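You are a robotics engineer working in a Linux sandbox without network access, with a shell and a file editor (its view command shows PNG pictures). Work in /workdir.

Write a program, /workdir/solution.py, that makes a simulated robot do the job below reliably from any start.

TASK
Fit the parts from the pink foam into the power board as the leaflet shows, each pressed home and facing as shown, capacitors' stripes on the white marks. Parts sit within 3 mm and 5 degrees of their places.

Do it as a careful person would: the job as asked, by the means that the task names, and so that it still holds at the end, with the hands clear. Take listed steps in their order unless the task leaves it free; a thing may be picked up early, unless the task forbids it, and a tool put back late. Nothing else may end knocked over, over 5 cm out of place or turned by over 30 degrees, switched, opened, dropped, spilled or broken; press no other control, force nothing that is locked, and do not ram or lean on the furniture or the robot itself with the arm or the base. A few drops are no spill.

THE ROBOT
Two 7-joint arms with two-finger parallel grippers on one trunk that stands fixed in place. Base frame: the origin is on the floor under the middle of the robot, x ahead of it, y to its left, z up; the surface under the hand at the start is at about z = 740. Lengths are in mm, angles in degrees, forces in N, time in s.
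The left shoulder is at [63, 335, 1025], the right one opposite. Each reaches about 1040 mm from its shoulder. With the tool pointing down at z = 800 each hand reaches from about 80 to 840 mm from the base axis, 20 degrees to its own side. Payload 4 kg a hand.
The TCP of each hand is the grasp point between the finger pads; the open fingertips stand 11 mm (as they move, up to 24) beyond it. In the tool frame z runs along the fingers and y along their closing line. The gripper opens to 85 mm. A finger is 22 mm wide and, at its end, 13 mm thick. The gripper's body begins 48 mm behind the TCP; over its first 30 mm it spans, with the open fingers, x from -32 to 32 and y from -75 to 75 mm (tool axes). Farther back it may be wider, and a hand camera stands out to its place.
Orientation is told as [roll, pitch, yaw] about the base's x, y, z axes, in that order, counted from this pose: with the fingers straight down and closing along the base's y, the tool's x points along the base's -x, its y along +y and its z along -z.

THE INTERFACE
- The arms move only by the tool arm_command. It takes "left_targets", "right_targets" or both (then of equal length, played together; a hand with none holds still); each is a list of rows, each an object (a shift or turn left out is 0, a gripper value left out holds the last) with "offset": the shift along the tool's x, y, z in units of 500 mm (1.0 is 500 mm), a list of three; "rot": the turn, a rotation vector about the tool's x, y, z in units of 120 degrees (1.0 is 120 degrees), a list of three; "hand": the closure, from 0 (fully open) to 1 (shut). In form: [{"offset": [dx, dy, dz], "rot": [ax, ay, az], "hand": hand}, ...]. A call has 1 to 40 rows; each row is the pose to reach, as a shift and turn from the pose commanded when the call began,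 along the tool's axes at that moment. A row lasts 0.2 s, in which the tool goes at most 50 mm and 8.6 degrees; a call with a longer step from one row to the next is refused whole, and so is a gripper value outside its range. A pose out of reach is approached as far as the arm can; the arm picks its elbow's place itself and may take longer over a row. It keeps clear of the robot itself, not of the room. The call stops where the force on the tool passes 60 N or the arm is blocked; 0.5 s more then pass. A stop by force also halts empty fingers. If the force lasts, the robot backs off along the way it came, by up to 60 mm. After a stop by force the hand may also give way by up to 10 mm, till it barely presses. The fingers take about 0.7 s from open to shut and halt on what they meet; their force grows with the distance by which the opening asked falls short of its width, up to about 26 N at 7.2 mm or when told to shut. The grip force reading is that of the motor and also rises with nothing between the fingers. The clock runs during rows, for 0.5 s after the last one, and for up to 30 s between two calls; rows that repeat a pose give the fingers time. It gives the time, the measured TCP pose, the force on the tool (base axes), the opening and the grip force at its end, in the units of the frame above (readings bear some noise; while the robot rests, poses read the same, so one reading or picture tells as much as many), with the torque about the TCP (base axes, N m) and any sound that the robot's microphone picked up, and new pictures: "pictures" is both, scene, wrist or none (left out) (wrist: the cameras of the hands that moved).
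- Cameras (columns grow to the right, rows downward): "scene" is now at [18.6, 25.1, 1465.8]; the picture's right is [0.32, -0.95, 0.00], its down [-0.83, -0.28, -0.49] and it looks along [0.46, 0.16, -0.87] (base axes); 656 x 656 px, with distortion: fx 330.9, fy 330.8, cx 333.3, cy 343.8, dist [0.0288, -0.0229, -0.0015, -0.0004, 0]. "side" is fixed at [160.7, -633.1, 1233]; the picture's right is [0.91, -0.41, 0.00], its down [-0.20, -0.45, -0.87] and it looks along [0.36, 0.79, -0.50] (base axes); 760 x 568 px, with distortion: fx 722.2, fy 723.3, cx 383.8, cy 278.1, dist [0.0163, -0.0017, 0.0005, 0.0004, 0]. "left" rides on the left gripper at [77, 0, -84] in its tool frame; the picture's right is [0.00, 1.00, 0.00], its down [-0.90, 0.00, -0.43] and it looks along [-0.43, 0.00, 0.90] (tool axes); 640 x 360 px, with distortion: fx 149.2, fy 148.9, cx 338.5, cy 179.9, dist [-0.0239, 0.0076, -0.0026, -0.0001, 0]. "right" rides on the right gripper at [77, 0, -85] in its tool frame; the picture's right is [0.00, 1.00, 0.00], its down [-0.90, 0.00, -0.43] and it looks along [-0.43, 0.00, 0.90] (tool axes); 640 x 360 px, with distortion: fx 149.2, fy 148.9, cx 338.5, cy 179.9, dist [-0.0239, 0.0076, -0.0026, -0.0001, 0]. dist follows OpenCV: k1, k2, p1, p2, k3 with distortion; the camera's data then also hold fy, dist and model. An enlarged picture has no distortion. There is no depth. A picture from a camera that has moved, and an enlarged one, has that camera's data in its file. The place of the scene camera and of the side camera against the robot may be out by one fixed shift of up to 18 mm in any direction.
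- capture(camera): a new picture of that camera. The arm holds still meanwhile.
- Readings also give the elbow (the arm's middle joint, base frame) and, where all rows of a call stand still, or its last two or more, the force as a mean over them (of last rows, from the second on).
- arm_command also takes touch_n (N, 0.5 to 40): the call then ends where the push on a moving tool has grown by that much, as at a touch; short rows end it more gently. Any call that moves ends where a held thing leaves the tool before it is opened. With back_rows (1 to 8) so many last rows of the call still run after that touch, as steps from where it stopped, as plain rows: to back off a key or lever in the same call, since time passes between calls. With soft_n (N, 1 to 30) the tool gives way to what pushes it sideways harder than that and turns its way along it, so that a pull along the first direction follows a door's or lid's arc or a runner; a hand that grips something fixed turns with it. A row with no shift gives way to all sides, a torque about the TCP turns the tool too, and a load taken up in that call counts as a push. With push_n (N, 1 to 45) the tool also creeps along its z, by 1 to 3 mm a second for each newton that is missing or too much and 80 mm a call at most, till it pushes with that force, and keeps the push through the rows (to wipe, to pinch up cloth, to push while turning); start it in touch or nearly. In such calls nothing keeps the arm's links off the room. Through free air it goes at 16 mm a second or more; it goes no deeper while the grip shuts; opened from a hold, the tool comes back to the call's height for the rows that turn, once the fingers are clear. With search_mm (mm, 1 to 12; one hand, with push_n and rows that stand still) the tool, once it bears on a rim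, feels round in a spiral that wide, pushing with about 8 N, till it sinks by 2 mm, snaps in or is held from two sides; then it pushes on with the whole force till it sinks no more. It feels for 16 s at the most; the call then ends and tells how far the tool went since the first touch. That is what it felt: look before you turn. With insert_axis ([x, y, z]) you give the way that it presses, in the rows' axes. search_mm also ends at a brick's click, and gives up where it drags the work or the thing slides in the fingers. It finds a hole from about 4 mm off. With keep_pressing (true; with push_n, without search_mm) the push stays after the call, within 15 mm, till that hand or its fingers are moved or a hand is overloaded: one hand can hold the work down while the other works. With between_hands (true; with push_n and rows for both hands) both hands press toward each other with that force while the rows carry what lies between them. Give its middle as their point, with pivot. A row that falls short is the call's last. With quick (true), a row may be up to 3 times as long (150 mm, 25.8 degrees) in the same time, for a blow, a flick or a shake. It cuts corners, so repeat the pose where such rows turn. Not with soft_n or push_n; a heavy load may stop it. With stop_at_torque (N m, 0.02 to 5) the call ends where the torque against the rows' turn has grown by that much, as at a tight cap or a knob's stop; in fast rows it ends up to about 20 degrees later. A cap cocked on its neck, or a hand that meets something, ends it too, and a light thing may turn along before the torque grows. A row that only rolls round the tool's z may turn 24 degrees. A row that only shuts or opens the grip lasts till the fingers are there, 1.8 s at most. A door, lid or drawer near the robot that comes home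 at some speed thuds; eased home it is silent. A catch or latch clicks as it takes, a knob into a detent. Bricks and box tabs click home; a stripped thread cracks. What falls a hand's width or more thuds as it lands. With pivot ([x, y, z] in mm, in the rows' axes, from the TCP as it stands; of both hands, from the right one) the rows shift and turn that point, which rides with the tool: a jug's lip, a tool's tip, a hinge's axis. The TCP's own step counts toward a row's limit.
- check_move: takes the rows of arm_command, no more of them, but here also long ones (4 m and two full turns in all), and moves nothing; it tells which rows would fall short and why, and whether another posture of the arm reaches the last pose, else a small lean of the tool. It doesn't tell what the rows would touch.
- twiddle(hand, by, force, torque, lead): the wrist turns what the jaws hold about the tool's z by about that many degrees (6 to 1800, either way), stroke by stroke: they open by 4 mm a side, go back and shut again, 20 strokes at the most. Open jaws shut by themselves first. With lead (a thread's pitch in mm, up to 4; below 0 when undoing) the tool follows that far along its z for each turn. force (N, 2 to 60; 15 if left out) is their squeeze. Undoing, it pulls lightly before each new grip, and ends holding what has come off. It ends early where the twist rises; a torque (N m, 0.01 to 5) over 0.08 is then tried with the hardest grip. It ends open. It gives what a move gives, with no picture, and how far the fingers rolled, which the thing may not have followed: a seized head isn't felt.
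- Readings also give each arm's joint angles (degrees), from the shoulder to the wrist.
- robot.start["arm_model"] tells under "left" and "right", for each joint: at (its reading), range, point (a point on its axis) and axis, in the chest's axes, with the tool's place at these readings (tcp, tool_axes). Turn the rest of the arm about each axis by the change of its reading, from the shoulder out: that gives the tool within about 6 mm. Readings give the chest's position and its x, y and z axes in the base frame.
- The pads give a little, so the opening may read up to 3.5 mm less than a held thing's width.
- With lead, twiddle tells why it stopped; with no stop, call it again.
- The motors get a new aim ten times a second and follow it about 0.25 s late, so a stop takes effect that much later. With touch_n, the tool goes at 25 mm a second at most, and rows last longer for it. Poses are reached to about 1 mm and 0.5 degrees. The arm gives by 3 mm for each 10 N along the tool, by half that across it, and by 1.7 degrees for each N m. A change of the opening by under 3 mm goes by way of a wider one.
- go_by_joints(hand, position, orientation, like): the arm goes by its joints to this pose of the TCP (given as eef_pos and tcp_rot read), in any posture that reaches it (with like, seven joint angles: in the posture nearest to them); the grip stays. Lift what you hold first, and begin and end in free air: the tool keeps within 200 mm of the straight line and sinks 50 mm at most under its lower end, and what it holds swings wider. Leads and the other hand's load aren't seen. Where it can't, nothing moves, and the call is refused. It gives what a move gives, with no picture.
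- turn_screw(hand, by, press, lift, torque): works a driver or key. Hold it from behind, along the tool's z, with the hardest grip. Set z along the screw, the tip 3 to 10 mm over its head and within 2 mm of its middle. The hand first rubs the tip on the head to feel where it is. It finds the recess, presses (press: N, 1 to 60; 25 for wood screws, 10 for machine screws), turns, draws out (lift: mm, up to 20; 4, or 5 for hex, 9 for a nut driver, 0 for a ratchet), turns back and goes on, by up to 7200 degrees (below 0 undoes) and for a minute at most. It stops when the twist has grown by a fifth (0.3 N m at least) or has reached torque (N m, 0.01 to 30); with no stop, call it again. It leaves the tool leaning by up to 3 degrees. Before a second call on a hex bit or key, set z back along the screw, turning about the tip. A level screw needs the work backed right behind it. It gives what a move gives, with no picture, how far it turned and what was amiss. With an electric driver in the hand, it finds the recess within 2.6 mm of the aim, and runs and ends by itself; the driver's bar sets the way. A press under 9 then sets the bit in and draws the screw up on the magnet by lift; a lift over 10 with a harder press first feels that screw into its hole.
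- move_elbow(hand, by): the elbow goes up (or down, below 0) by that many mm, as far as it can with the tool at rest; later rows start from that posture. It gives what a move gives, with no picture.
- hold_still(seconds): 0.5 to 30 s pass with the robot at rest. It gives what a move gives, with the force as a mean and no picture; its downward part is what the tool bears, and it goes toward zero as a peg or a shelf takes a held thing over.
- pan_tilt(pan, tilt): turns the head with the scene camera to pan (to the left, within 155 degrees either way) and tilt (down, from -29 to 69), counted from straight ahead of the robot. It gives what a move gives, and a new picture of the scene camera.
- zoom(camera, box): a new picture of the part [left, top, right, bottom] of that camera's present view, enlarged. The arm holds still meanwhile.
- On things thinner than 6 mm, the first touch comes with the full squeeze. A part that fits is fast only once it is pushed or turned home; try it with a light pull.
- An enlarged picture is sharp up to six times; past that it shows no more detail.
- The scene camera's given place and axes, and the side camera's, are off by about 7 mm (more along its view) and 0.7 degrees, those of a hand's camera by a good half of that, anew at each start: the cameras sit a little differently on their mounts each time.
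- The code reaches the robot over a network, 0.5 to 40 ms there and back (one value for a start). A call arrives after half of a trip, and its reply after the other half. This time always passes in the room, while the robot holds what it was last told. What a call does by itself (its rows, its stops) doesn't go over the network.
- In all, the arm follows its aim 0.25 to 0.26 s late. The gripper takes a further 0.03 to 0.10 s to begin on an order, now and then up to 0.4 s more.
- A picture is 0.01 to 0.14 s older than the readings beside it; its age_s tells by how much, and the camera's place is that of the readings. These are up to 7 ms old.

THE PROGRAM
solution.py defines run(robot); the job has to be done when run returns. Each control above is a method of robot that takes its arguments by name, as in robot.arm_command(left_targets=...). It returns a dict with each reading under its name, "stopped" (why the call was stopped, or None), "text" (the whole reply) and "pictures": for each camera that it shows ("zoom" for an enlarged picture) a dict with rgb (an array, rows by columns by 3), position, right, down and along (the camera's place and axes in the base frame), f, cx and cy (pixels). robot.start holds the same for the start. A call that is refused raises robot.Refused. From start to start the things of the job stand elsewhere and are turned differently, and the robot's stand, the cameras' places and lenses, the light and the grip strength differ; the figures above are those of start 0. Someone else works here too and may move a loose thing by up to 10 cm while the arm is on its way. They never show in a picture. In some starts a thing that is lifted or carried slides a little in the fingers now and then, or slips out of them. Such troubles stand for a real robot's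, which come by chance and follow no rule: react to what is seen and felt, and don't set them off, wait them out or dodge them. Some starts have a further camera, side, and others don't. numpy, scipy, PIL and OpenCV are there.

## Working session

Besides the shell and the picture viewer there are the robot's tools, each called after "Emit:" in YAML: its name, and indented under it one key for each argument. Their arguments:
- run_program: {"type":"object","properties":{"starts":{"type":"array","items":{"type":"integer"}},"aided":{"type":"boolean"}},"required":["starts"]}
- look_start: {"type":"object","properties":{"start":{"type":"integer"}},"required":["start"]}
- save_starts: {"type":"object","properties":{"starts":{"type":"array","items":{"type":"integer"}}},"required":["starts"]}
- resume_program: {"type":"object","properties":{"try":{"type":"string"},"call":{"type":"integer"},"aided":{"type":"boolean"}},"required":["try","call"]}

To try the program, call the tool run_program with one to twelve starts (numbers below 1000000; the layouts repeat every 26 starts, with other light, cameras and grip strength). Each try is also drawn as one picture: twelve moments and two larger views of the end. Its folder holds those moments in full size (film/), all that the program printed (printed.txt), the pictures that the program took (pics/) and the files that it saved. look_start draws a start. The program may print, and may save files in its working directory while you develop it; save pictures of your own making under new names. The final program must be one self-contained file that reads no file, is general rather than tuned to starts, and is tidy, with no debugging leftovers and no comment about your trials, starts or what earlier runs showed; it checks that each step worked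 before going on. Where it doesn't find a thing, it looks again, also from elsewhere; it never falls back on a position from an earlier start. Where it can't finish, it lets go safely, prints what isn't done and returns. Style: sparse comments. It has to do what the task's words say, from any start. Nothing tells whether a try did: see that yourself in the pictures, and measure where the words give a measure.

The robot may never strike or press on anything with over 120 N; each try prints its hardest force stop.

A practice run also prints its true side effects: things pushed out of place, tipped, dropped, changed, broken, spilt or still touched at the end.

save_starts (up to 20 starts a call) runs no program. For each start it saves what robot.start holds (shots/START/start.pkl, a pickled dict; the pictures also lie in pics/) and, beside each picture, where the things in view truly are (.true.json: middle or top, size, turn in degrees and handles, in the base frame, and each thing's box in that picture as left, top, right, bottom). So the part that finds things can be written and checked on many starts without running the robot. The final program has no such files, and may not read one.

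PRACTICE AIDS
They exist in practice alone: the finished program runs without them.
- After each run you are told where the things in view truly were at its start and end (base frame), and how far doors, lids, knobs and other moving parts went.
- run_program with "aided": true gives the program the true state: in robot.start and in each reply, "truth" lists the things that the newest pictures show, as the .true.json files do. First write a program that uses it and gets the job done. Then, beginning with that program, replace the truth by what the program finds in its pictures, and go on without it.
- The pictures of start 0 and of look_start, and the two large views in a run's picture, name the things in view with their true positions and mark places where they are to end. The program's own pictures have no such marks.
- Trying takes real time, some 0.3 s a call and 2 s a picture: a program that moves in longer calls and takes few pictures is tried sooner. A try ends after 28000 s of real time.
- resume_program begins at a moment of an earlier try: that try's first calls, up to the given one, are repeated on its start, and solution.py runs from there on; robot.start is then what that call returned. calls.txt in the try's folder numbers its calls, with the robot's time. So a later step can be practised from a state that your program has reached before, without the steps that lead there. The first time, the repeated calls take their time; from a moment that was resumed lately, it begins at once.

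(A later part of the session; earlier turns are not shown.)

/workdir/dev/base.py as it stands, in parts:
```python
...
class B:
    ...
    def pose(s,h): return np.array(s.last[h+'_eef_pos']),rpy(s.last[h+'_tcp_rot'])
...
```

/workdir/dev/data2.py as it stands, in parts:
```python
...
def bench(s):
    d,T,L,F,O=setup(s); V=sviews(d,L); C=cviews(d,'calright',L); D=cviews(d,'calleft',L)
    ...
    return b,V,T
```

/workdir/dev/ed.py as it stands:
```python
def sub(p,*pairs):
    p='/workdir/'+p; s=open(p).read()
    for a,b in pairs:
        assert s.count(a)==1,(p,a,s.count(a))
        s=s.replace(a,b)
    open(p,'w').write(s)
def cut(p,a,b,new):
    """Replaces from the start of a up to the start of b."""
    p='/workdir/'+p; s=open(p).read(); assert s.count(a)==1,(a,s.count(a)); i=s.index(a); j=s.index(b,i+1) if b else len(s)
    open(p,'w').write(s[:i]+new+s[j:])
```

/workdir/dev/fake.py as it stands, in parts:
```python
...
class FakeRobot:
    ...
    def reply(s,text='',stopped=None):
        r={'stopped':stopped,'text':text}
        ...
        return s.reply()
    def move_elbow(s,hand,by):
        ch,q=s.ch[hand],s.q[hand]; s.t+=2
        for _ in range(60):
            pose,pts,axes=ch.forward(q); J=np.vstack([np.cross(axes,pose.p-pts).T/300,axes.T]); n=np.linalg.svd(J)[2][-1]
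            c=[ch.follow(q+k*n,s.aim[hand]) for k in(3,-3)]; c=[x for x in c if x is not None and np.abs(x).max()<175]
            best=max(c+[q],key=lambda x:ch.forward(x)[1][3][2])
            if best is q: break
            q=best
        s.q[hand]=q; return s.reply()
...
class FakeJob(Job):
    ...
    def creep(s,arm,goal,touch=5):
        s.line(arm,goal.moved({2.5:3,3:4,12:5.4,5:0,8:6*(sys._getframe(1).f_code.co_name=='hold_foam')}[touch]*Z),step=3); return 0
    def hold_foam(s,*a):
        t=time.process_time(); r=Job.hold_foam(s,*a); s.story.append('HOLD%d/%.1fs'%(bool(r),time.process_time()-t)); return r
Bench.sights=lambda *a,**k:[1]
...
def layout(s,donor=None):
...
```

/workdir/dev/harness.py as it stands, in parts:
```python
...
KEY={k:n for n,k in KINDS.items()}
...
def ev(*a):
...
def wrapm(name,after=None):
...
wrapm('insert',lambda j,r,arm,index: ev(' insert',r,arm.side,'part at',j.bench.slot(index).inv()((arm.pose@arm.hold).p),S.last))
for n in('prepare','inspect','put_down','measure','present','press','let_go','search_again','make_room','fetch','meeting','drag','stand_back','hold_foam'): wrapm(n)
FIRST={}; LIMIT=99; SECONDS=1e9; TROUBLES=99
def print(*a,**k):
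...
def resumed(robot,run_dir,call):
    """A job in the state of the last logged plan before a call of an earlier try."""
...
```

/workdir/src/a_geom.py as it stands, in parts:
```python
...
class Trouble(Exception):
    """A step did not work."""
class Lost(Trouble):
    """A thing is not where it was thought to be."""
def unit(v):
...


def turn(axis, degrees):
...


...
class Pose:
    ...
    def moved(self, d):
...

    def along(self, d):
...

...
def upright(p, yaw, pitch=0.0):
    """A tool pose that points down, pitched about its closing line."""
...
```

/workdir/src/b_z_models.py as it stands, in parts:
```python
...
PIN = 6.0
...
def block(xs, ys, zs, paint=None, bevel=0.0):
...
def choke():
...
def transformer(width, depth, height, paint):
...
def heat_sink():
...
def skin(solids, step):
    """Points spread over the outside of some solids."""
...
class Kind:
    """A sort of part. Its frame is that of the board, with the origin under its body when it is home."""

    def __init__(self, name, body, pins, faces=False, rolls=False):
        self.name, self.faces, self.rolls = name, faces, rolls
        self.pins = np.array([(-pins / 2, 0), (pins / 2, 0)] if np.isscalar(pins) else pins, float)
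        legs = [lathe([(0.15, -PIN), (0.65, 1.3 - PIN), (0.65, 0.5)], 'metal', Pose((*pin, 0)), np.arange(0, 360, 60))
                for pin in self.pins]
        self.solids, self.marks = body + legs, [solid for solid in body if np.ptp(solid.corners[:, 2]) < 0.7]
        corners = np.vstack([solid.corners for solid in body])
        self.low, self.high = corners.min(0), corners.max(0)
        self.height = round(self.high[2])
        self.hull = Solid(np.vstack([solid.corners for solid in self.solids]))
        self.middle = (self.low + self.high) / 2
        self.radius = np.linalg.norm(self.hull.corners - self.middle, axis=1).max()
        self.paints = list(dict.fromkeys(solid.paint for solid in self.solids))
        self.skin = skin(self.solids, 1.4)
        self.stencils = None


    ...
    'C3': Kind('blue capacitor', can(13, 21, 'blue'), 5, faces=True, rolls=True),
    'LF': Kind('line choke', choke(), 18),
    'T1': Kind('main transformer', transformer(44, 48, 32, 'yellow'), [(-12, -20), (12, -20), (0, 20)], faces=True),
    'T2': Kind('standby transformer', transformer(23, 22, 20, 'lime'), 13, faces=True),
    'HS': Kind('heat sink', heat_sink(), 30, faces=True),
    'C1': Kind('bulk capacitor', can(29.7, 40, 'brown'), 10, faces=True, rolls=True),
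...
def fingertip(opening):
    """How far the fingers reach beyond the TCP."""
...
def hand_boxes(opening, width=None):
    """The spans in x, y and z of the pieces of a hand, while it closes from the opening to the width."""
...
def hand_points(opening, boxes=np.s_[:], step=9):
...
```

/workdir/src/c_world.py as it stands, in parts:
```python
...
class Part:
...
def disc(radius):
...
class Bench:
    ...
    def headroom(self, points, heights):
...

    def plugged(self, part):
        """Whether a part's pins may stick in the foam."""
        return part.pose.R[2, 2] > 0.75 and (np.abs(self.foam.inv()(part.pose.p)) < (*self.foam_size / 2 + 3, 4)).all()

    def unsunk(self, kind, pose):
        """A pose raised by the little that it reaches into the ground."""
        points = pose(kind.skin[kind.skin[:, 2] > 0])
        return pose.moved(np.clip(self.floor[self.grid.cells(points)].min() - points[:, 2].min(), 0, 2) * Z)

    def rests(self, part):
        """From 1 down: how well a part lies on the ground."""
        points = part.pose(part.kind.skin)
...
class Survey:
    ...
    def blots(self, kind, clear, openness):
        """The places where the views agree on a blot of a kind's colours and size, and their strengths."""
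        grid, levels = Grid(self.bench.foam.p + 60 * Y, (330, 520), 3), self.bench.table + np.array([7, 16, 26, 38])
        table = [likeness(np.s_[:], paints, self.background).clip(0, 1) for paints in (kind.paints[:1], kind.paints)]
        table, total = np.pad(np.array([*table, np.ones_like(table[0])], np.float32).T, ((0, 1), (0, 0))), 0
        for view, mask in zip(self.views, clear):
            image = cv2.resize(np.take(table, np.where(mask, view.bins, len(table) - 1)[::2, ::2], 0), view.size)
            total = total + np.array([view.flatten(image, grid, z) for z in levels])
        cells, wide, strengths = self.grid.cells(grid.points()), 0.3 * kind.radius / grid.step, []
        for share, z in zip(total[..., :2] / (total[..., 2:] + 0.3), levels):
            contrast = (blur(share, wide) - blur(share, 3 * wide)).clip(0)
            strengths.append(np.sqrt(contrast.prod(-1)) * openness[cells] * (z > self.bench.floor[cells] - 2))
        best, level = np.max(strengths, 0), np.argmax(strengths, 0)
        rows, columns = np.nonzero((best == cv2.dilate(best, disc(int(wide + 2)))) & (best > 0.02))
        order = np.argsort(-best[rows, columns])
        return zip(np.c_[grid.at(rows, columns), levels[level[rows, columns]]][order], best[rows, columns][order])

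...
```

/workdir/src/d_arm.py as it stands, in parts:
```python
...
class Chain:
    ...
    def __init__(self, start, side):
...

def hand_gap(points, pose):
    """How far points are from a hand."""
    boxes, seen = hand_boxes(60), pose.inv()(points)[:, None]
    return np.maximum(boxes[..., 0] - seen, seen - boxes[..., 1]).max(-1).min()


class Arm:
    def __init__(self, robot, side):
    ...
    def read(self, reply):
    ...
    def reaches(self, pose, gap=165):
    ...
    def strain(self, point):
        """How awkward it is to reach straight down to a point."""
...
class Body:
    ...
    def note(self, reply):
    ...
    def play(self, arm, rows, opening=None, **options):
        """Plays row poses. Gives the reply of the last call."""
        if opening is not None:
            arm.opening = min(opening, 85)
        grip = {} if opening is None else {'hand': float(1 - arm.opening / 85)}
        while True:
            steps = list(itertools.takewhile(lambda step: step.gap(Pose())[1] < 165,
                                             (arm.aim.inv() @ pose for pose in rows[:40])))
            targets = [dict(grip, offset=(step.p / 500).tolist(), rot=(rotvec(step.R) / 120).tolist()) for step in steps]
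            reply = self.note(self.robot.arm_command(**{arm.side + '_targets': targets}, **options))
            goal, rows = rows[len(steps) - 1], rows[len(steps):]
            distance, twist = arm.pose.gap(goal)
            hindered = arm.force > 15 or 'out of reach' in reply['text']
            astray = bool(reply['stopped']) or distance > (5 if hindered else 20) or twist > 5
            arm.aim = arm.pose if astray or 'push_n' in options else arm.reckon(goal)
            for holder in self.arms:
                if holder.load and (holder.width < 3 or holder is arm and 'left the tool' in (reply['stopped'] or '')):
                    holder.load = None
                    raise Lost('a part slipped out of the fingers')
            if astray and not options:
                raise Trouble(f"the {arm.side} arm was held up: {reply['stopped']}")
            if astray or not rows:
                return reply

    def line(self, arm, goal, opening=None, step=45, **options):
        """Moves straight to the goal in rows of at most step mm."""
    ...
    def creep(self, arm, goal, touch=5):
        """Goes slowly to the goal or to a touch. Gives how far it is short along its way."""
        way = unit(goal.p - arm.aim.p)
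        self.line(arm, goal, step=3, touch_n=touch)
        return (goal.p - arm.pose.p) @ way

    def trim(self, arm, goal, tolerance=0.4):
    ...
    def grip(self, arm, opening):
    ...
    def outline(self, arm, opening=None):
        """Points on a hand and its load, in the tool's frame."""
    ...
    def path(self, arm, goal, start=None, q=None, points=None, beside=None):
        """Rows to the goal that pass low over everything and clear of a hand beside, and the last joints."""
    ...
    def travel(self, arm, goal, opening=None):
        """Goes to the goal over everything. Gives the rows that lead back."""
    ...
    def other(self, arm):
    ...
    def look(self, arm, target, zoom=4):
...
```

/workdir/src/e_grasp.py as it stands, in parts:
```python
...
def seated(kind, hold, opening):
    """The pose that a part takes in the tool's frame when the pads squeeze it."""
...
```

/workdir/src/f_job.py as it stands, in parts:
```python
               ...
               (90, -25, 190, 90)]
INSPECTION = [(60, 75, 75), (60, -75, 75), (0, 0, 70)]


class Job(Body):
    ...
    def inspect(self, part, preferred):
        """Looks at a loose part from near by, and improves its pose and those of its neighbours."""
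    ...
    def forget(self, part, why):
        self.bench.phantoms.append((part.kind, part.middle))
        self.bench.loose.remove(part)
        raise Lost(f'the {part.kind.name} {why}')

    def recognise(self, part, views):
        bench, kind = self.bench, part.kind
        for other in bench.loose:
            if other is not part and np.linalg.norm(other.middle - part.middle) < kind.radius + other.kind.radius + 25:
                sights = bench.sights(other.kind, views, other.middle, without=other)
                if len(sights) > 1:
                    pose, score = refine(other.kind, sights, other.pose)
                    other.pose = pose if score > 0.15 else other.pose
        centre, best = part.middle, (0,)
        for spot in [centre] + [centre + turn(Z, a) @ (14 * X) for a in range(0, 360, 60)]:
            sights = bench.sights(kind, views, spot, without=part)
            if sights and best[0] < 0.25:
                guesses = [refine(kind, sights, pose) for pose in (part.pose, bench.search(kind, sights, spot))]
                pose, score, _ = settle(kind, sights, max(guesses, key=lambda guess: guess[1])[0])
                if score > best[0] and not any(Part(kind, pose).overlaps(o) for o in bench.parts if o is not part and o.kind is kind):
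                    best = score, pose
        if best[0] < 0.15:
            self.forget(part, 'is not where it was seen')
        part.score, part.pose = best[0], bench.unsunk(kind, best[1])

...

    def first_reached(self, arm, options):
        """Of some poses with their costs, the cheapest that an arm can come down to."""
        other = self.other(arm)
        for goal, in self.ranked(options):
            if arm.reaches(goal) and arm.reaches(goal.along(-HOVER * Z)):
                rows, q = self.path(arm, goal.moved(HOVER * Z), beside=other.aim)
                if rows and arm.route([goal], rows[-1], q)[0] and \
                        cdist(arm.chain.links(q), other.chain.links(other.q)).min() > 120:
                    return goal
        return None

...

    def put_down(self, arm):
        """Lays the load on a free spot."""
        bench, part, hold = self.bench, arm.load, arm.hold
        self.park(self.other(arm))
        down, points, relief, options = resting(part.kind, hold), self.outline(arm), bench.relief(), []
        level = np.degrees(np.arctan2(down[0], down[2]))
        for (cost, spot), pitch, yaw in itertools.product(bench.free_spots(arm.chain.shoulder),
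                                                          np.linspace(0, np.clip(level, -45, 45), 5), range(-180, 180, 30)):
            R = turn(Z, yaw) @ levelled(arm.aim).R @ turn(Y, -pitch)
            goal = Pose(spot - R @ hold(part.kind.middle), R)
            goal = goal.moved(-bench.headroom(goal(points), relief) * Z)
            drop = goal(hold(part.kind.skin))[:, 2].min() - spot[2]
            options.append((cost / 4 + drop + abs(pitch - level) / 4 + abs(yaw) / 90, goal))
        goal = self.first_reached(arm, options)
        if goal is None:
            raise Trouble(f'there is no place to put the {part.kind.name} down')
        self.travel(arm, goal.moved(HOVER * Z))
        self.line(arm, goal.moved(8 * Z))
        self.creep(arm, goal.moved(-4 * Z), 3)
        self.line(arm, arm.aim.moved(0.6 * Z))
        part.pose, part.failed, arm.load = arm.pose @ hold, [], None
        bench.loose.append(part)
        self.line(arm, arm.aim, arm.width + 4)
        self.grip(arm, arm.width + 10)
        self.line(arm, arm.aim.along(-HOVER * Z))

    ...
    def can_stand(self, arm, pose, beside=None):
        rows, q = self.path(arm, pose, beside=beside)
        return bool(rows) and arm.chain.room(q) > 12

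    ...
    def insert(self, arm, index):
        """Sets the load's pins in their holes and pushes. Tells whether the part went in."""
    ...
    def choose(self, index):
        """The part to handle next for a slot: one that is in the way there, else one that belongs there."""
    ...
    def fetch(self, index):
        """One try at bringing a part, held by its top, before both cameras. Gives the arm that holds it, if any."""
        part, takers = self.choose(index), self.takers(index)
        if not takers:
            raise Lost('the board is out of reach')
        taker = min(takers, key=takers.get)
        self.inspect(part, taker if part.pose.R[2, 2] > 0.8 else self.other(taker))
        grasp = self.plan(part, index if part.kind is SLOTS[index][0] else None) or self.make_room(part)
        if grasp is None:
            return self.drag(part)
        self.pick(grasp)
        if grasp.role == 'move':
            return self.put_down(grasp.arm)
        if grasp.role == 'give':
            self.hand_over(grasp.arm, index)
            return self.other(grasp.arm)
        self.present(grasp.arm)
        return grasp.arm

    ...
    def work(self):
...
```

View /workdir/pics/a.png

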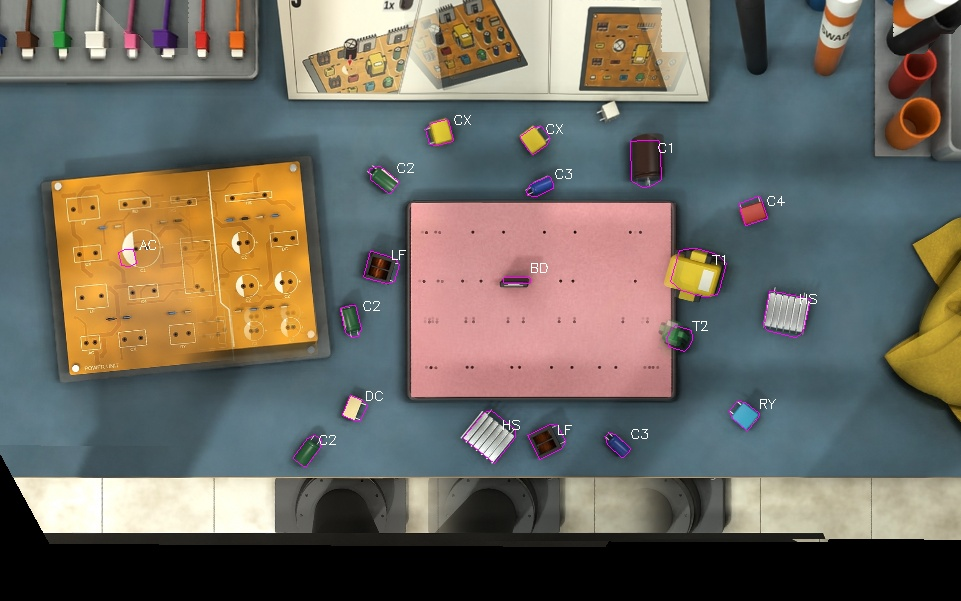

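```bash
cd /workdir/dev && cat > /tmp/e1.py <<'E'
from ed import *
sub('src/b_z_models.py',
 ("    def __init__(self, name, body, pins, faces=False, rolls=False):","    def __init__(self, name, body, pins, faces=False, rolls=False, bulk=None):"),
 ("        self.skin = skin(self.solids, 1.4)\n","        self.skin = skin((bulk or body) + legs, 1.4)\n        self.weight = 1.6e-5 * np.prod(self.high - self.low)\n"),
 ('''    """A sort of part. Its frame is that of the board, with the origin under its body when it is home."""''',
  '''    """A sort of part. Its frame is that of the board, with the origin under its body when it is home.

    The body is what the cameras see; the bulk, where it differs, is what the fingers meet.
    """'''),
 ("choke(), 18),","choke(), 18, bulk=[block(26, 18, (0, 25))]),"),
 ("[(-12, -20), (12, -20), (0, 20)], faces=True),","[(-12, -20), (12, -20), (0, 20)], faces=True,\n               bulk=[block(44, 48, (0, 32))]),"),
 ("transformer(23, 22, 20, 'lime'), 13, faces=True),","transformer(23, 22, 20, 'lime'), 13, faces=True,\n               bulk=[block(23, 22, (0, 20))]),"),
 ("heat_sink(), 30, faces=True),","heat_sink(), 30, faces=True,\n               bulk=[block(40, (-1, 9.3), (0, 33)), block(15, (-6, 0), (2, 22.5))]),"))
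cut('src/c_world.py','    def plugged(self, part):','    def unsunk(','''    def plugged(self, part):
        """Whether a part's pins may stick in the foam or in its rim."""
        tips = (self.foam.inv() @ part.pose)([(*pin, -PIN) for pin in part.kind.pins])
        return part.pose.R[2, 2] > 0.7 and (np.abs(tips + 5.5 * Z) < (*self.foam_size / 2 + 7, 4.2)).all(1).any()

    def dropped(self, part, pose):
        """Takes a part to lie right under where it was lost. A score of 0 asks for a look."""
        part.pose, part.score, part.failed = pose.moved(-self.headroom(pose(part.kind.skin), self.floor) * Z), 0, []
        self.loose.append(part)

''')
sub('src/c_world.py',("np.array([7, 16, 26, 38])","np.array([7, 16, 26, 38, 50])"))
sub('src/d_arm.py',
 ('''            for holder in self.arms:
                if holder.load and (holder.width < 3 or holder is arm and 'left the tool' in (reply['stopped'] or '')):
                    holder.load = None
                    raise Lost('a part slipped out of the fingers')
''','''            for holder in self.arms:
                holder.aim = holder.pose if reply['stopped'] else holder.aim
                if holder.load and (holder.width < 3 or f'{holder.side} hand): the held thing left' in reply['text']):
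                    self.bench.dropped(holder.load, holder.pose @ holder.hold)
                    holder.load = None
                    raise Trouble('a part slipped out of the fingers')
'''),
 ('''        """Goes slowly to the goal or to a touch. Gives how far it is short along its way."""
        way = unit(goal.p - arm.aim.p)
        self.line(arm, goal, step=3, touch_n=touch)
        return (goal.p - arm.pose.p) @ way
''','''        """Goes slowly to the goal or to a touch. Gives how far short of the goal a touch came, else None."""
        way = unit(goal.p - arm.aim.p)
        if self.line(arm, goal, step=3, touch_n=touch)['stopped']:
            return (goal.p - arm.pose.p) @ way
        return None
'''))
E
grep -n "creep(" ../src/*.py; grep -h "touch_n" ../runs/017_start6/log.txt | grep -v "stopped" | cut -c1-260 | head -3;  grep -h "touch_n" ../runs/017_start6/log.txt | grep "stopped" | cut -c1-300 | head -3; grep -h "touch_n" ../runs/017_start*/log.txt | grep -o "reach.*\|stopped in row [0-9]* ([a-z]* hand): [a-z ]*" | sed 's/row [0-9]*//' | cut -c1-70| sort | uniq -c
```

```text
../src/d_arm.py:179:    def creep(self, arm, goal, touch=5):
../src/f_job.py:235:        if self.creep(arm, goal) > 2.5:
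../src/f_job.py:276:        self.creep(arm, goal.moved(-6 * Z), 8)
../src/f_job.py:297:        self.creep(arm, goal.moved(-4 * Z), 3)
../src/f_job.py:320:        self.creep(arm, start.moved(-3 * Z), 2.5)
../src/f_job.py:377:        if self.creep(taker, take) > 2:
../src/f_job.py:435:        if self.creep(arm, goal.moved((PIN + 2.5) * Z)) < 1.5:
../src/f_job.py:454:        self.creep(arm, top.moved(-6 * Z), 12)
#80 arm_ t=140.0 rt=343  R5 [234.2, -28.5, 767.2] [0.2, -0.2, -37.3] F[0.7, 0.1, -0.7] w24.1 q[ 53  35 -10 125  16  21  67] {'touch_n': 5}
#93 arm_ t=163.3 rt=378  L4 [364.1, -50.4, 833.3] [-45.5, 14.6, 0.1] F[1.1, 0.1, 0.3] w20.5 q[  54   50   45  118  -92   78 -136] {'touch_n': 5}
#108 arm_ t=178.4 rt=405  L4 [308.2, 359.9, 811.3] [-1.0, -2.1, -87.7] F[0.6, 0.0, -0.3] w9.9 q[ 24  25  43 141 -42  29 -37] {'touch_n': 5}
#115 arm_ t=187.1 rt=417  L5 [308.1, 358.6, 806.5] [-0.1, 0.1, -88.1] F[-0.2, -0.9, 2.1] w0.0 q[ 26  25  42 142 -43  25 -38] {'touch_n': 12} stopped in row 5 (left hand): the force on the tool changed by as much as was asked; the commanded pose now li
#220 arm_ t=307.8 rt=595  L5 [352.7, 307.3, 810.6] [-0.2, -0.2, -87.8] F[0.1, -0.5, 1.0] w0.2 q[  9  24   6 133  -7  24 -89] {'touch_n': 12} stopped in row 5 (left hand): the force on the tool changed by as much as was asked; the commanded pose now li
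#245 arm_ t=342.4 rt=640  L4 [375.1, -105.1, 780.2] [-0.3, 0.2, -155.5] F[-0.4, 0.1, 0.9] w21.8 q[ 45  49 -15  86  16  48 -91] {'touch_n': 3} stopped in row 4 (left hand): the force on the tool changed by as much as was asked; the commanded pose now li
     98 stopped in  (left hand): the force on the tool changed by as much as w
      1 stopped in  (left hand): the held thing left the tool
     24 stopped in  (right hand): the force on the tool changed by as much as 
```

```bash
cd /workdir; for s in 8 16; do n=$(grep "met something" runs/017_start$s/events.txt | head -1 | cut -d' ' -f1 | tr -d '#'); dev/f 017 $s $((n-6)) $n 170; done; grep -h "creep" runs/017_start*/events.txt | awk '{print $3, int($5+100.5)-100}' | sort -k1,1 -k2,2n | uniq -c | awk '{a[$2]=a[$2]" "$3":"$1} END{for(k in a) print k,a[k]}'
```

```text
-- 8
>> fit measure C2 score 0.26 margin 0.05 mid [359.3 -118.4 816.4] z [2. 7. 6.9] d [0.5 0.5 0.8] [1. 1. -3.6] cpu 1.9
#749 t=1074.4 L1 [366.0 -91.6 842.7] [-43.9 15.3 0.3] F[0.3 -0.1 -0.9] w25.4 
#750 t=1075.2 L1 [367.6 -89.0 846.6] [-43.9 15.2 0.3] F[-0.7 0.8 -0.2] w25.4 
#751 t=1075.9 L1 [366.4 -89.2 845.2] [-43.9 15.2 0.3] F[-0.8 -0.3 -0.4] w25.4 
#752 t=1076.6 L1 [367.9 -89.3 845.7] [-43.9 15.2 0.3] F[0.5 0.0 0.1] w25.4 
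#753 t=1078.2 L5 [365.2 -99.0 839.0] [-43.9 15.2 0.3] F[0.5 1.3 -0.2] w25.4 {'touch_n': 5}
>> creep hand_over short 2.4 err [0.7 -0. 3.3]
>> TROUBLE in hand_over Trouble the taking hand met something beside the green capacitor
-- 16
>> fit measure C3 score 0.30 margin 0.04 mid [556.8 -118.9 815.9] z [2. 7.1 6.8] d [-0.7 -0.2 0.2] [-0.5 0.5 -4.1] cpu 1.4
#688 t=934.4 L1 [560.8 -91.2 840.2] [45.0 -15.5 180.0] F[-0.7 -0.6 0.3] w22.8 
#689 t=935.2 L1 [564.5 -90.1 844.0] [45.0 -15.4 180.0] F[0.2 -0.2 -0.1] w22.8 
#690 t=935.9 L1 [565.5 -90.4 843.9] [45.0 -15.4 180.0] F[0.8 0.6 -0.1] w22.8 
#691 t=936.6 L1 [564.5 -90.4 842.9] [45.0 -15.4 180.0] F[0.9 -0.2 -0.7] w22.8 
#692 t=938.1 L5 [563.1 -99.3 836.0] [45.0 -15.4 180.0] F[0.7 0.0 -0.1] w22.8 {'touch_n': 5}
>> creep hand_over short 2.2 err [1.4 0.8 2.1]
>> TROUBLE in hand_over Trouble the taking hand met something beside the blue capacitor
insert  -2:1 -1:22 0:55 1:29 2:5 3:1 5:1
press  3:1 4:7 5:35 6:52 7:11
drag  -1:13 0:13 1:6
put_down  3:2 4:9 5:11 7:3 8:3 12:1 13:1 14:1 15:1
pick  -3:1 -2:4 -1:44 0:65 1:31 2:5 3:1 4:1
hand_over  -3:1 -2:5 -1:25 0:36 1:16 2:8
hold_foam  5:4 6:4
```

```bash
cd /workdir; grep -h "creep insert short [2-9]" -B2 -A3 runs/017_start*/log.txt | sed 's/ q\[[-0-9 ]*\]//; s/stopped in row/STOP/; s/the force on the tool changed.*/touch/' | cut -c1-170 | head -50
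```

```text
#491 arm_ t=738.1 rt=1283  L1 [503.6, 288.7, 835.6] [0.3, -1.0, 84.3] F[0.4, 0.1, -0.8] w10.4 
#492 arm_ t=739.8 rt=1286  L4 [505.3, 289.1, 829.8] [0.3, -1.0, 84.3] F[0.1, -0.5, 0.1] w10.4 {'touch_n': 5} STOP 4 (left hand): touch
>>  creep insert short 2.8 err [0.1 0.2 2.8]
#493 arm_ t=742.0 rt=1289  L5 [505.4, 290.3, 873.8] [0.3, -1.0, 84.3] F[-0.1, 0.5, -1.9] w10.4 
>>  insert False left part at [-1.5 -0.  55.3] the left tool went since the first touch: [0.7, -0.1, -5.5] heard: snap STOP 3 (left hand): it sank and bears again, or is 
#494 arm_ t=745.6 rt=1294  R14 [480.2, -560.6, 970.3] [-0.2, 0.2, 46.3] F[-0.2, 0.8, 0.7] w60.4 
--
#845 arm_ t=1205.8 rt=1831  L1 [507.4, 329.3, 824.9] [-1.3, 1.4, 5.1] F[-0.2, 1.1, 0.1] w18.0 
#846 arm_ t=1207.0 rt=1833  L3 [504.8, 328.2, 820.3] [-1.3, 1.3, 5.0] F[0.5, -0.3, -0.6] w18.0 {'touch_n': 5}
>>  creep insert short 2.3 err [-0.6  0.   2.4]
#847 arm_ t=1208.5 rt=1835  L5 [503.7, 328.8, 866.9] [-1.3, 1.3, 5.0] F[-0.5, -0.9, -0.3] w18.0 
>>  insert False left part at [ 1.8 -0.8 57.5] the left tool went since the first touch: [-0.5, 1.3, -5.9] heard: snap STOP 3 (left hand): it sank and bears again, or is 
#848 arm_ t=1211.6 rt=1838  R12 [477.8, -559.6, 969.3] [0.1, 0.0, 56.8] F[-0.3, -0.1, -0.4] w60.0 
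--
#1015 arm_ t=1460.5 rt=2331  R1 [413.0, 234.0, 828.9] [0.0, 1.0, -106.9] F[0.2, -0.6, -1.0] w43.8 
#1016 arm_ t=1462.0 rt=2336  R4 [411.4, 237.0, 823.4] [0.0, 1.0, -106.9] F[0.4, -0.4, -0.2] w43.8 {'touch_n': 5} STOP 4 (right hand): touch
>>  creep insert short 5.3 err [-0.6  1.3  5.4]
#1017 arm_ t=1463.6 rt=2340  R5 [412.0, 236.8, 869.0] [0.0, 1.1, -106.9] F[-0.1, 0.2, -1.5] w43.8 
>>  insert False right part at [-0.3  1.2 59.5] the left tool went since the first touch: [0.8, -0.3, -4.9] heard: snap STOP 3 (left hand): it sank and bears again, or is
#1018 arm_ t=1467.0 rt=2345  R13 [364.4, -136.3, 834.7] [-45.0, -15.1, -179.9] F[-0.1, -0.4, -1.1] w43.8 
```

```bash
cd /workdir/dev && python3 - <<'E'
s=open('/tmp/e1.py').read()
s=s.replace('''Gives how far short of the goal a touch came, else None."""
        way = unit(goal.p - arm.aim.p)
        if self.line(arm, goal, step=3, touch_n=touch)['stopped']:
            return (goal.p - arm.pose.p) @ way
        return None
''','''Gives how far short of the goal a touch came, or 0."""
        way = unit(goal.p - arm.aim.p)
        return (goal.p - arm.pose.p) @ way if self.line(arm, goal, step=3, touch_n=touch)['stopped'] else 0
''')
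open('/tmp/e1.py','w').write(s)
E
cat > /tmp/e2.py <<'E'
from ed import *
sub('src/f_job.py',
 ('''        if self.creep(arm, goal) > 2.5:
            raise Trouble(f'a finger met something beside the {part.kind.name}')
        if arm.aim is arm.pose:
''','''        short = self.creep(arm, goal)
        if short > 2.5:
            raise Trouble(f'a finger met something beside the {part.kind.name}')
        if short:
'''),
 ('''                if score > best[0] and not any(''','''                score *= bench.rests(Part(kind, pose)) ** 2
                if score > best[0] and not any('''),
 ('''    def first_reached(self, arm, options):''','''    def first_reached(self, arm, options, allowed=lambda goal: True):'''),
 ('''            if arm.reaches(goal) and arm.reaches(goal.along(-HOVER * Z)):''','''            if arm.reaches(goal) and arm.reaches(goal.along(-HOVER * Z)) and allowed(goal):'''),
 ('''        part, takers = self.choose(index), self.takers(index)
        if not takers:
            raise Lost('the board is out of reach')
''','''        for part in [part for part in self.bench.loose if not part.score]:
            self.inspect(part, min(self.arms, key=lambda arm: arm.strain(part.middle)))
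        part, takers = self.choose(index), self.takers(index)
        if not takers:
            raise Lost('the board is out of reach')
        if len(part.failed) > 4:
            self.forget(part, 'could not be taken')
'''))
cut('src/f_job.py','''        bench.loose.remove(part)
        arm.load, arm.hold, helper''','    def put_down(self, arm):','''        self.loosen(arm, part)
        bench.loose.remove(part)
        arm.load, arm.hold = part, seated(part.kind, hold, arm.width)
        self.line(arm, Pose(arm.aim.p * [1, 1, 0] + (goal.p[2] + HOVER - 10) * Z, arm.aim.R))

    def pull(self, arm, part):
        """How much more than a part's weight a hand bears."""
        return -self.note(self.robot.hold_still(seconds=2))[arm.side + '_ft_force'][2] - part.kind.weight

    def loosen(self, arm, part):
        """Lifts a gripped part a little. If it clings, the other hand holds the foam while a steady pull draws it out."""
        start, way, helper = arm.aim, part.pose.R[:, 2], self.other(arm)
        if not self.bench.plugged(part):
            self.line(arm, start.moved(6 * Z), step=3)
            if self.pull(arm, part) < SLACK:
                return
            self.line(arm, start, step=3)
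            way = Z
        way_back, strength = self.hold_foam(helper, part.middle)
        for _ in range(120):
            pull = self.pull(arm, part)
            if (arm.pose.p - start.p) @ way > (PIN + 2 if pull < SLACK else PIN + 8):
                break
            self.play(arm, [arm.aim.moved(way * (3 if pull < SLACK else np.clip(0.4 * (strength - pull), -1, 2.5)))])
        if pull > SLACK:
            self.grip(arm, arm.width + 6)
            raise Trouble(f'the {part.kind.name} sticks fast')
        if way_back:
            self.line(helper, way_back[0])
            self.play(helper, way_back)

    def hold_foam(self, arm, spot):
        """Presses the foam down with shut fingers. Gives the hand's way back, and how hard one may pull at a spot."""
        bench, picker, options = self.bench, self.other(arm), []
        half, points, relief = bench.foam_size / 2, hand_points(0), cv2.dilate(bench.relief(), disc(3))

        def lever(place):
            near, far = (half + np.outer((-1, 1), bench.foam.inv()(point)[:2]) for point in (spot, place))
            return (near / far).max()

        def free(goal):
            return bench.headroom(goal(points), relief) > -0.5 and \\
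                min(hand_gap(goal(points) + rise * Z, picker.aim, picker.width) for rise in (-14, 0, HOVER)) > 15

        places = bench.foam([(*(half - 16) * (u, v), 0) for u in np.linspace(-1, 1, 13) for v in np.linspace(-1, 1, 9)])
        for (side, tilt), yaw in itertools.product(((0, 40), (45, 35), (-45, 35), (0, 15)), (0, 90, -90)):
            touch = Pose(R=turn(Z, 90 * arm.sign + side) @ turn(Y, tilt) @ upright(spot, yaw).R).along(-fingertip(0) * Z)
            touch = touch.moved(-touch(points)[:, 2].min() * Z)
            options += [(lever(place) + abs(side) / 100 + abs(yaw) / 300, touch.moved(place))
                        for place in places if lever(place) < 6]
        self.grip(arm, 0)
        goal = self.first_reached(arm, options, free)
        if goal is None:
            return None, 1
        way_back = self.travel(arm, goal.moved(HOVER * Z))
        self.line(arm, goal.moved(8 * Z))
        self.creep(arm, goal.moved(-6 * Z))
        self.line(arm, arm.aim.moved(-7 * Z), step=3, touch_n=35)
        return way_back, min(1 + 0.8 * arm.force / lever(goal(fingertip(0) * Z)), 8)

''')
sub('src/f_job.py',("INSPECTION = [(60, 75, 75), (60, -75, 75), (0, 0, 70)]\n","INSPECTION = [(60, 75, 75), (60, -75, 75), (0, 0, 70)]\nSLACK = 0.45\n"))
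sub('src/d_arm.py',("def hand_gap(points, pose):","def hand_gap(points, pose, opening=60):"),("boxes, seen = hand_boxes(60), pose","boxes, seen = hand_boxes(opening), pose"))
sub('dev/harness.py',("'stand_back','hold_foam'): wrapm(n)","'stand_back','loosen'): wrapm(n)\nwrapm('hold_foam',lambda j,r,arm,spot: ev(' hold',bool(r[0]),'strength %.1f force %.0f'%(r[1],arm.force),'gap %.0f'%np.linalg.norm((arm.pose(24*Z)-spot)[:2])))\n_pull=Job.pull\ndef pl(self,arm,part):\n    r=_pull(self,arm,part); ev(' pull',KEY[part.kind],'%.2f'%r,'z %.1f w %.1f'%(arm.pose.p[2],arm.width),'other %.0f'%self.other(arm).force); return r\nJob.pull=pl"))
sub('dev/fake.py',("    def move_elbow(s","    def hold_still(s,seconds): s.t+=seconds; return s.reply()\n    def move_elbow(s"),
 ("5:0,8:6*(sys._getframe(1).f_code.co_name=='hold_foam')}[touch]","5:13*(sys._getframe(1).f_code.co_name=='hold_foam')}[touch]"),
 ("s.story.append('HOLD%d/%.1fs'%(bool(r),time.process_time()-t))","s.story.append('HOLD%d/%.1fs'%(bool(r[0]),time.process_time()-t))"))
E
cp -r ../src /tmp/src_ctx9a; python3 /tmp/e1.py 2>&1 | tail -3 ; PYTHONPATH=. python3 /tmp/e1.py && PYTHONPATH=. python3 /tmp/e2.py && ./fk 1 2 9 10 13 15 16 19 20 21 22 24
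```

```text
  File "/tmp/e1.py", line 1, in <module>
    from ed import *
ModuleNotFoundError: No module named 'ed'
1 == 1
1    19 t 1240 cpu 25 arms gap 135 AC:mL9 CX:mL3 C2:mL3 T1:fR2
1 == 2
1    19 t 1226 cpu 30 arms gap 191 C4:gR4 CX:fL2 BD:fL0 HOLD1/0.8s C2:fL1 HOLD1/0.8s LF:gR3 T2:mL3 T1:mR3 HOLD1/3.0s T1:fL0 HOLD1/0.9s
1 == 9
3 trying again: the right arm found no way
1    19 t 1507 cpu 34 arms gap 228 AC:NONE C2:mR4 C2:mR4 AC:gR4 C4:mR3 CX:fL2 CX:mR4 RY:mR6 C3:mL7 C2:mR3 C2:mL3 LF:fL2 HOLD1/0.4s T2:fL1 T1:mR4 T1:fL0 HOLD1/0.3s T1:fL0 T1:fL0 T1:fL0 C1:gR3
1 == 10
1    views 7 5 6
1    19 t 1280 cpu 29 arms gap 131 AC:gL2 C4:gR3 CX:fL0 HOLD1/0.6s CX:mL3 CX:gL2 BD:gL2 C3:mL4 C2:fL1 HOLD1/1.7s C2:gL2 LF:gL2 LF:gL1 T1:fL0 HS:fL0 HOLD1/1.6s
1 == 13
1    views 7 5 6
1    19 t 1250 cpu 29 arms gap 211 AC:NONE DRAG AC:mL6 C4:gR4 CX:mL3 BD:fL0 HOLD1/1.5s C3:gL2 C2:mL5 T1:mR3 HOLD1/2.2s T1:fL0 HOLD1/1.1s
1 == 15
1    19 t 1352 cpu 34 arms gap 202 HS:mR4 C4:mL6 CX:mL3 BD:fL0 HOLD1/1.5s C3:mL6 T2:fL0 HOLD1/0.7s T1:fL0 HS:mL7 C1:fL4 HOLD1/4.6s
1 == 16
1    19 t 1413 cpu 32 arms gap 231 DC:mR6 C4:mR5 CX:NONE LF:mL4 LF:mL4 CX:NONE DRAG BD:fL0 HOLD1/1.2s C3:mL4 C2:NONE C1:mR5 C1:mR5 C2:mR3 T1:mR3 T1:fL0 HOLD1/0.2s HS:mR4 HS:mL4
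1 == 19
1    19 t 1257 cpu 27 arms gap 200 AC:mR3 C3:mL5 C2:gR3 C2:mL6 LF:gR3 T2:mL3 T1:fL1 HS:mR4
1 == 20
1    19 t 1358 cpu 32 arms gap 137 AC:mR8 DC:mL6 CX:gR3 CX:gR3 C3:mR5 LF:mR6 LF:gL2 T2:fL0 HOLD1/1.2s T1:fL1 HS:mR4 C1:fR1 HOLD1/0.7s
1 == 21
1    19 t 1399 cpu 36 arms gap 155 DC:gL3 C4:mL4 BD:fL0 HOLD1/0.8s RY:mL3 C3:mL4 C2:fL2 C2:mL6 LF:fL4 HOLD1/2.7s T1:mR3 HOLD1/5.1s T1:fL0 HOLD1/1.0s
1 == 22
1    19 t 1309 cpu 30 arms gap 201 AC:mL3 CX:fL0 BD:fL0 HOLD1/1.9s C3:mL3 C2:mR6 C2:mR6 LF:gL2 T1:mR3 HOLD1/0.6s T1:fL0 HOLD1/0.6s C1:fR1 HOLD1/0.5s
1 == 24
1    19 t 1289 cpu 29 arms gap 140 C4:mR4 CX:mR3 CX:gL2 C2:mL3 LF:fL0 HOLD1/1.0s T1:fR1 HS:gL1 C1:fR1 HOLD1/1.1s
```

```bash
cd /workdir/dev && cat > /tmp/t.py <<'E'
from fake import *
job=layout(9)
_t=Job.travel
def tr(self,arm,goal,opening=None):
    try: return _t(self,arm,goal,opening)
    except Trouble:
        print('FAIL',arm.side,[f.name for f in traceback.extract_stack()[-5:-1]],arm.aim.p,arm.q,arm.width,opening,goal.p,self.other(arm).aim.p); raise
Job.travel=tr
job.work()
E
OMP_NUM_THREADS=1 PYTHONPATH=. python3 /tmp/t.py 2>&1 | cut -c1-250
```

```text
Traceback (most recent call last):
  File "/tmp/t.py", line 1, in <module>
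    from fake import *
  File "/workdir/dev/fake.py", line 2, in <module>
    from data2 import *
  File "/workdir/dev/data2.py", line 1, in <module>
    from data import *
  File "/workdir/dev/data.py", line 2, in <module>
    from off import *
  File "/workdir/dev/off.py", line 1, in <module>
    import pickle, glob, cv2, numpy as np, sys
ModuleNotFoundError: No module named 'cv2'
```

```bash
cd /workdir/dev && echo $PYTHONPATH; cat > py <<'E'
#!/bin/bash
cd /workdir/dev; OMP_NUM_THREADS=1 PYTHONPATH=/workdir/dev:$PYTHONPATH python3 "$@"
E
chmod +x py; ./py /tmp/t.py 2>&1 | cut -c1-250
```

```text
FAIL right ['finish_step', 'fit', 'fetch', 'present'] [ 480. -560.  970.] [-27.63  26.58   1.94  86.13  -0.94  67.3  157.33] 0.0 60 [ 619.84 -231.92  868.49] [ 611.39 -154.02  836.97]
trying again: the right arm found no way
FAIL right ['finish_step', 'fit', 'fetch', 'present'] [ 480. -560.  970.] [-27.63  26.58   1.94  86.13  -0.94  67.3  157.33] 5.999999999999997 60 [ 619.84 -231.92  868.49] [ 611.39 -154.02  836.97]
trying again: the right arm found no way
FAIL right ['finish_step', 'fit', 'fetch', 'present'] [ 480. -560.  970.] [-27.63  26.58   1.94  86.13  -0.94  67.3  157.33] 11.999999999999995 60 [ 619.84 -231.92  868.76] [ 611.28 -154.48  836.8 ]
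trying again: the right arm found no way
```

```bash
cd /workdir/dev && cat > /tmp/e3.py <<'E'
from ed import *
sub('src/f_job.py',("        rows, q = self.path(arm, pose, beside=beside)\n","        rows, q = self.path(arm, pose, points=self.outline(arm, 0 if arm.load else 60), beside=beside)\n"))
E
./py /tmp/e3.py; cat > /workdir/solution.py <<'E'
import sys; sys.path.insert(0,'/workdir/dev')
from harness import *
import harness
def run(robot):
    job,part=harness.resumed(robot,'017_start21',83); L,R=job.arms
    r=job.robot.hold_still(seconds=2); print({k:v for k,v in r.items() if 'force' in k},flush=True)
    print(job.bench.plugged(part),flush=True)
    job.loosen(L,part)
    job.line(L,L.aim.moved(30*Z)); job.robot.capture(camera='scene'); job.look(L,part.middle,2)
E
```

```text
(no output)
```

Emit:
resume_program:
  try: "017_start21"
  call: 83

```text
start 21: the program ran to its end; ended at 218 s after 56 calls; force stops 0; side effects: pb choke0 is still touched; picture: runs/022_start21/film.png
truly, at the start (base frame, mm): bare power board middle [440.0, 300.0, 755.0], turned -96.0 degrees; mains connector middle [522.0, -294.0, 745.0], turned 132.0 degrees; output connector middle [237.0, -167.0, 745.0], turned 14.0 degrees; mains capacitor middle [536.0, -30.0, 745.0], turned 149.0 degrees; mains capacitor middle [516.0, -112.0, 745.0], turned 20.0 degrees; film capacitor middle [291.0, 70.0, 744.0], turned 38.0 degrees; relay middle [219.0, -114.0, 747.0], turned 33.0 degrees; rectifier middle [393.0, -95.0, 760.0], turned -90.0 degrees; electrolytic capacitor middle [258.0, -228.0, 746.0], turned -89.0 degrees; electrolytic capacitor middle [231.0, -30.0, 746.0], turned 63.0 degrees; electrolytic capacitor middle [454.0, -265.0,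 752.0], turned -6.0 degrees; electrolytic capacitor middle [385.0, -317.0, 748.0], turned 103.0 degrees; electrolytic capacitor middle [282.0, -310.0, 748.0], turned -44.0 degrees; line choke middle [308.0, -257.0, 762.0], turned 118.0 degrees; line choke middle [454.0, 44.0, 749.0], turned 25.0 degrees; standby transformer middle [248.0, 71.0, 751.0], turned -171.0 degrees
truly, at the end (base frame, mm): bare power board middle [440.0, 300.0, 755.0], turned -96.0 degrees; mains connector middle [522.0, -294.0, 745.0], turned 132.0 degrees; output connector middle [237.0, -167.0, 745.0], turned 14.0 degrees; mains capacitor middle [536.0, -30.0, 745.0], turned 149.0 degrees; mains capacitor middle [516.0, -112.0, 745.0], turned 20.0 degrees; film capacitor middle [291.0, 70.0, 744.0], turned 38.0 degrees; relay middle [219.0, -114.0, 747.0], turned 33.0 degrees; rectifier middle [393.0, -95.0, 760.0], turned -90.0 degrees; electrolytic capacitor middle [258.0, -228.0, 746.0], turned -89.0 degrees; electrolytic capacitor middle [231.0, -30.0, 746.0], turned 63.0 degrees; electrolytic capacitor middle [454.0, -265.0, 752.0], turned -7.0 degrees; electrolytic capacitor middle [385.0, -317.0, 748.0], turned 103.0 degrees; electrolytic capacitor middle [282.0, -310.0, 748.0], turned -44.0 degrees; line choke middle [308.0, -258.0, 805.0], turned 118.0 degrees; line choke middle [454.0, 44.0, 749.0], turned 25.0 degrees; standby transformer middle [248.0, 71.0, 751.0], turned -171.0 degrees
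{'left_ft_force': [-0.6, 0.7, 0.3], 'left_mean force': [-0.18, 0.38, 0.21], 'left_finger_force': 20.2, 'right_ft_force': [-0.2, 0.8, -0.2], 'right_mean force': [0.01, -0.14, -0.1], 'right_finger_force': 0.1}
True
```

```bash
cd /workdir; sed -i "s/\[arm.side + '_ft_force'\]\[2\] - part.kind.weight/[arm.side + '_mean force'][2] - part.kind.weight/" src/f_job.py; cut -c1-100 runs/022_start21/events.txt
```

```text
#5  creep hold_foam short 5.8 err [2.2 0.7 5.8]
#6  hold True strength 7.5 force 17 gap 148
#7  pull LF -0.19 z 788.0 w 26.0 other 17
#9  pull LF 7.91 z 788.2 w 26.0 other 17
#11  pull LF 8.11 z 788.5 w 26.0 other 17
#13  pull LF 6.51 z 788.8 w 26.0 other 17
#15  pull LF 5.71 z 789.0 w 26.0 other 17
#17  pull LF 8.01 z 789.3 w 26.0 other 17
#19  pull LF 7.31 z 789.6 w 26.0 other 18
#21  pull LF 6.61 z 789.9 w 26.0 other 17
#23  pull LF 6.21 z 790.1 w 26.0 other 17
#25  pull LF 5.11 z 790.2 w 26.0 other 18
#27  pull LF 8.71 z 790.4 w 26.0 other 17
#29  pull LF 8.31 z 790.7 w 26.0 other 17
#31  pull LF 6.01 z 790.8 w 26.0 other 17
#33  pull LF 6.81 z 791.0 w 26.0 other 17
#35  pull LF 6.41 z 791.2 w 26.0 other 17
#37  pull LF 8.11 z 791.5 w 26.0 other 17
#39  pull LF 6.21 z 791.7 w 26.0 other 17
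#41  pull LF 6.01 z 791.9 w 26.0 other 17
#43  pull LF 8.61 z 792.2 w 26.0 other 17
#45  pull LF 6.31 z 792.7 w 26.0 other 18
#47  pull LF 0.71 z 795.0 w 26.0 other 16
#49  pull LF 1.01 z 797.5 w 26.0 other 17
#51  pull LF 0.31 z 800.1 w 26.0 other 17
```

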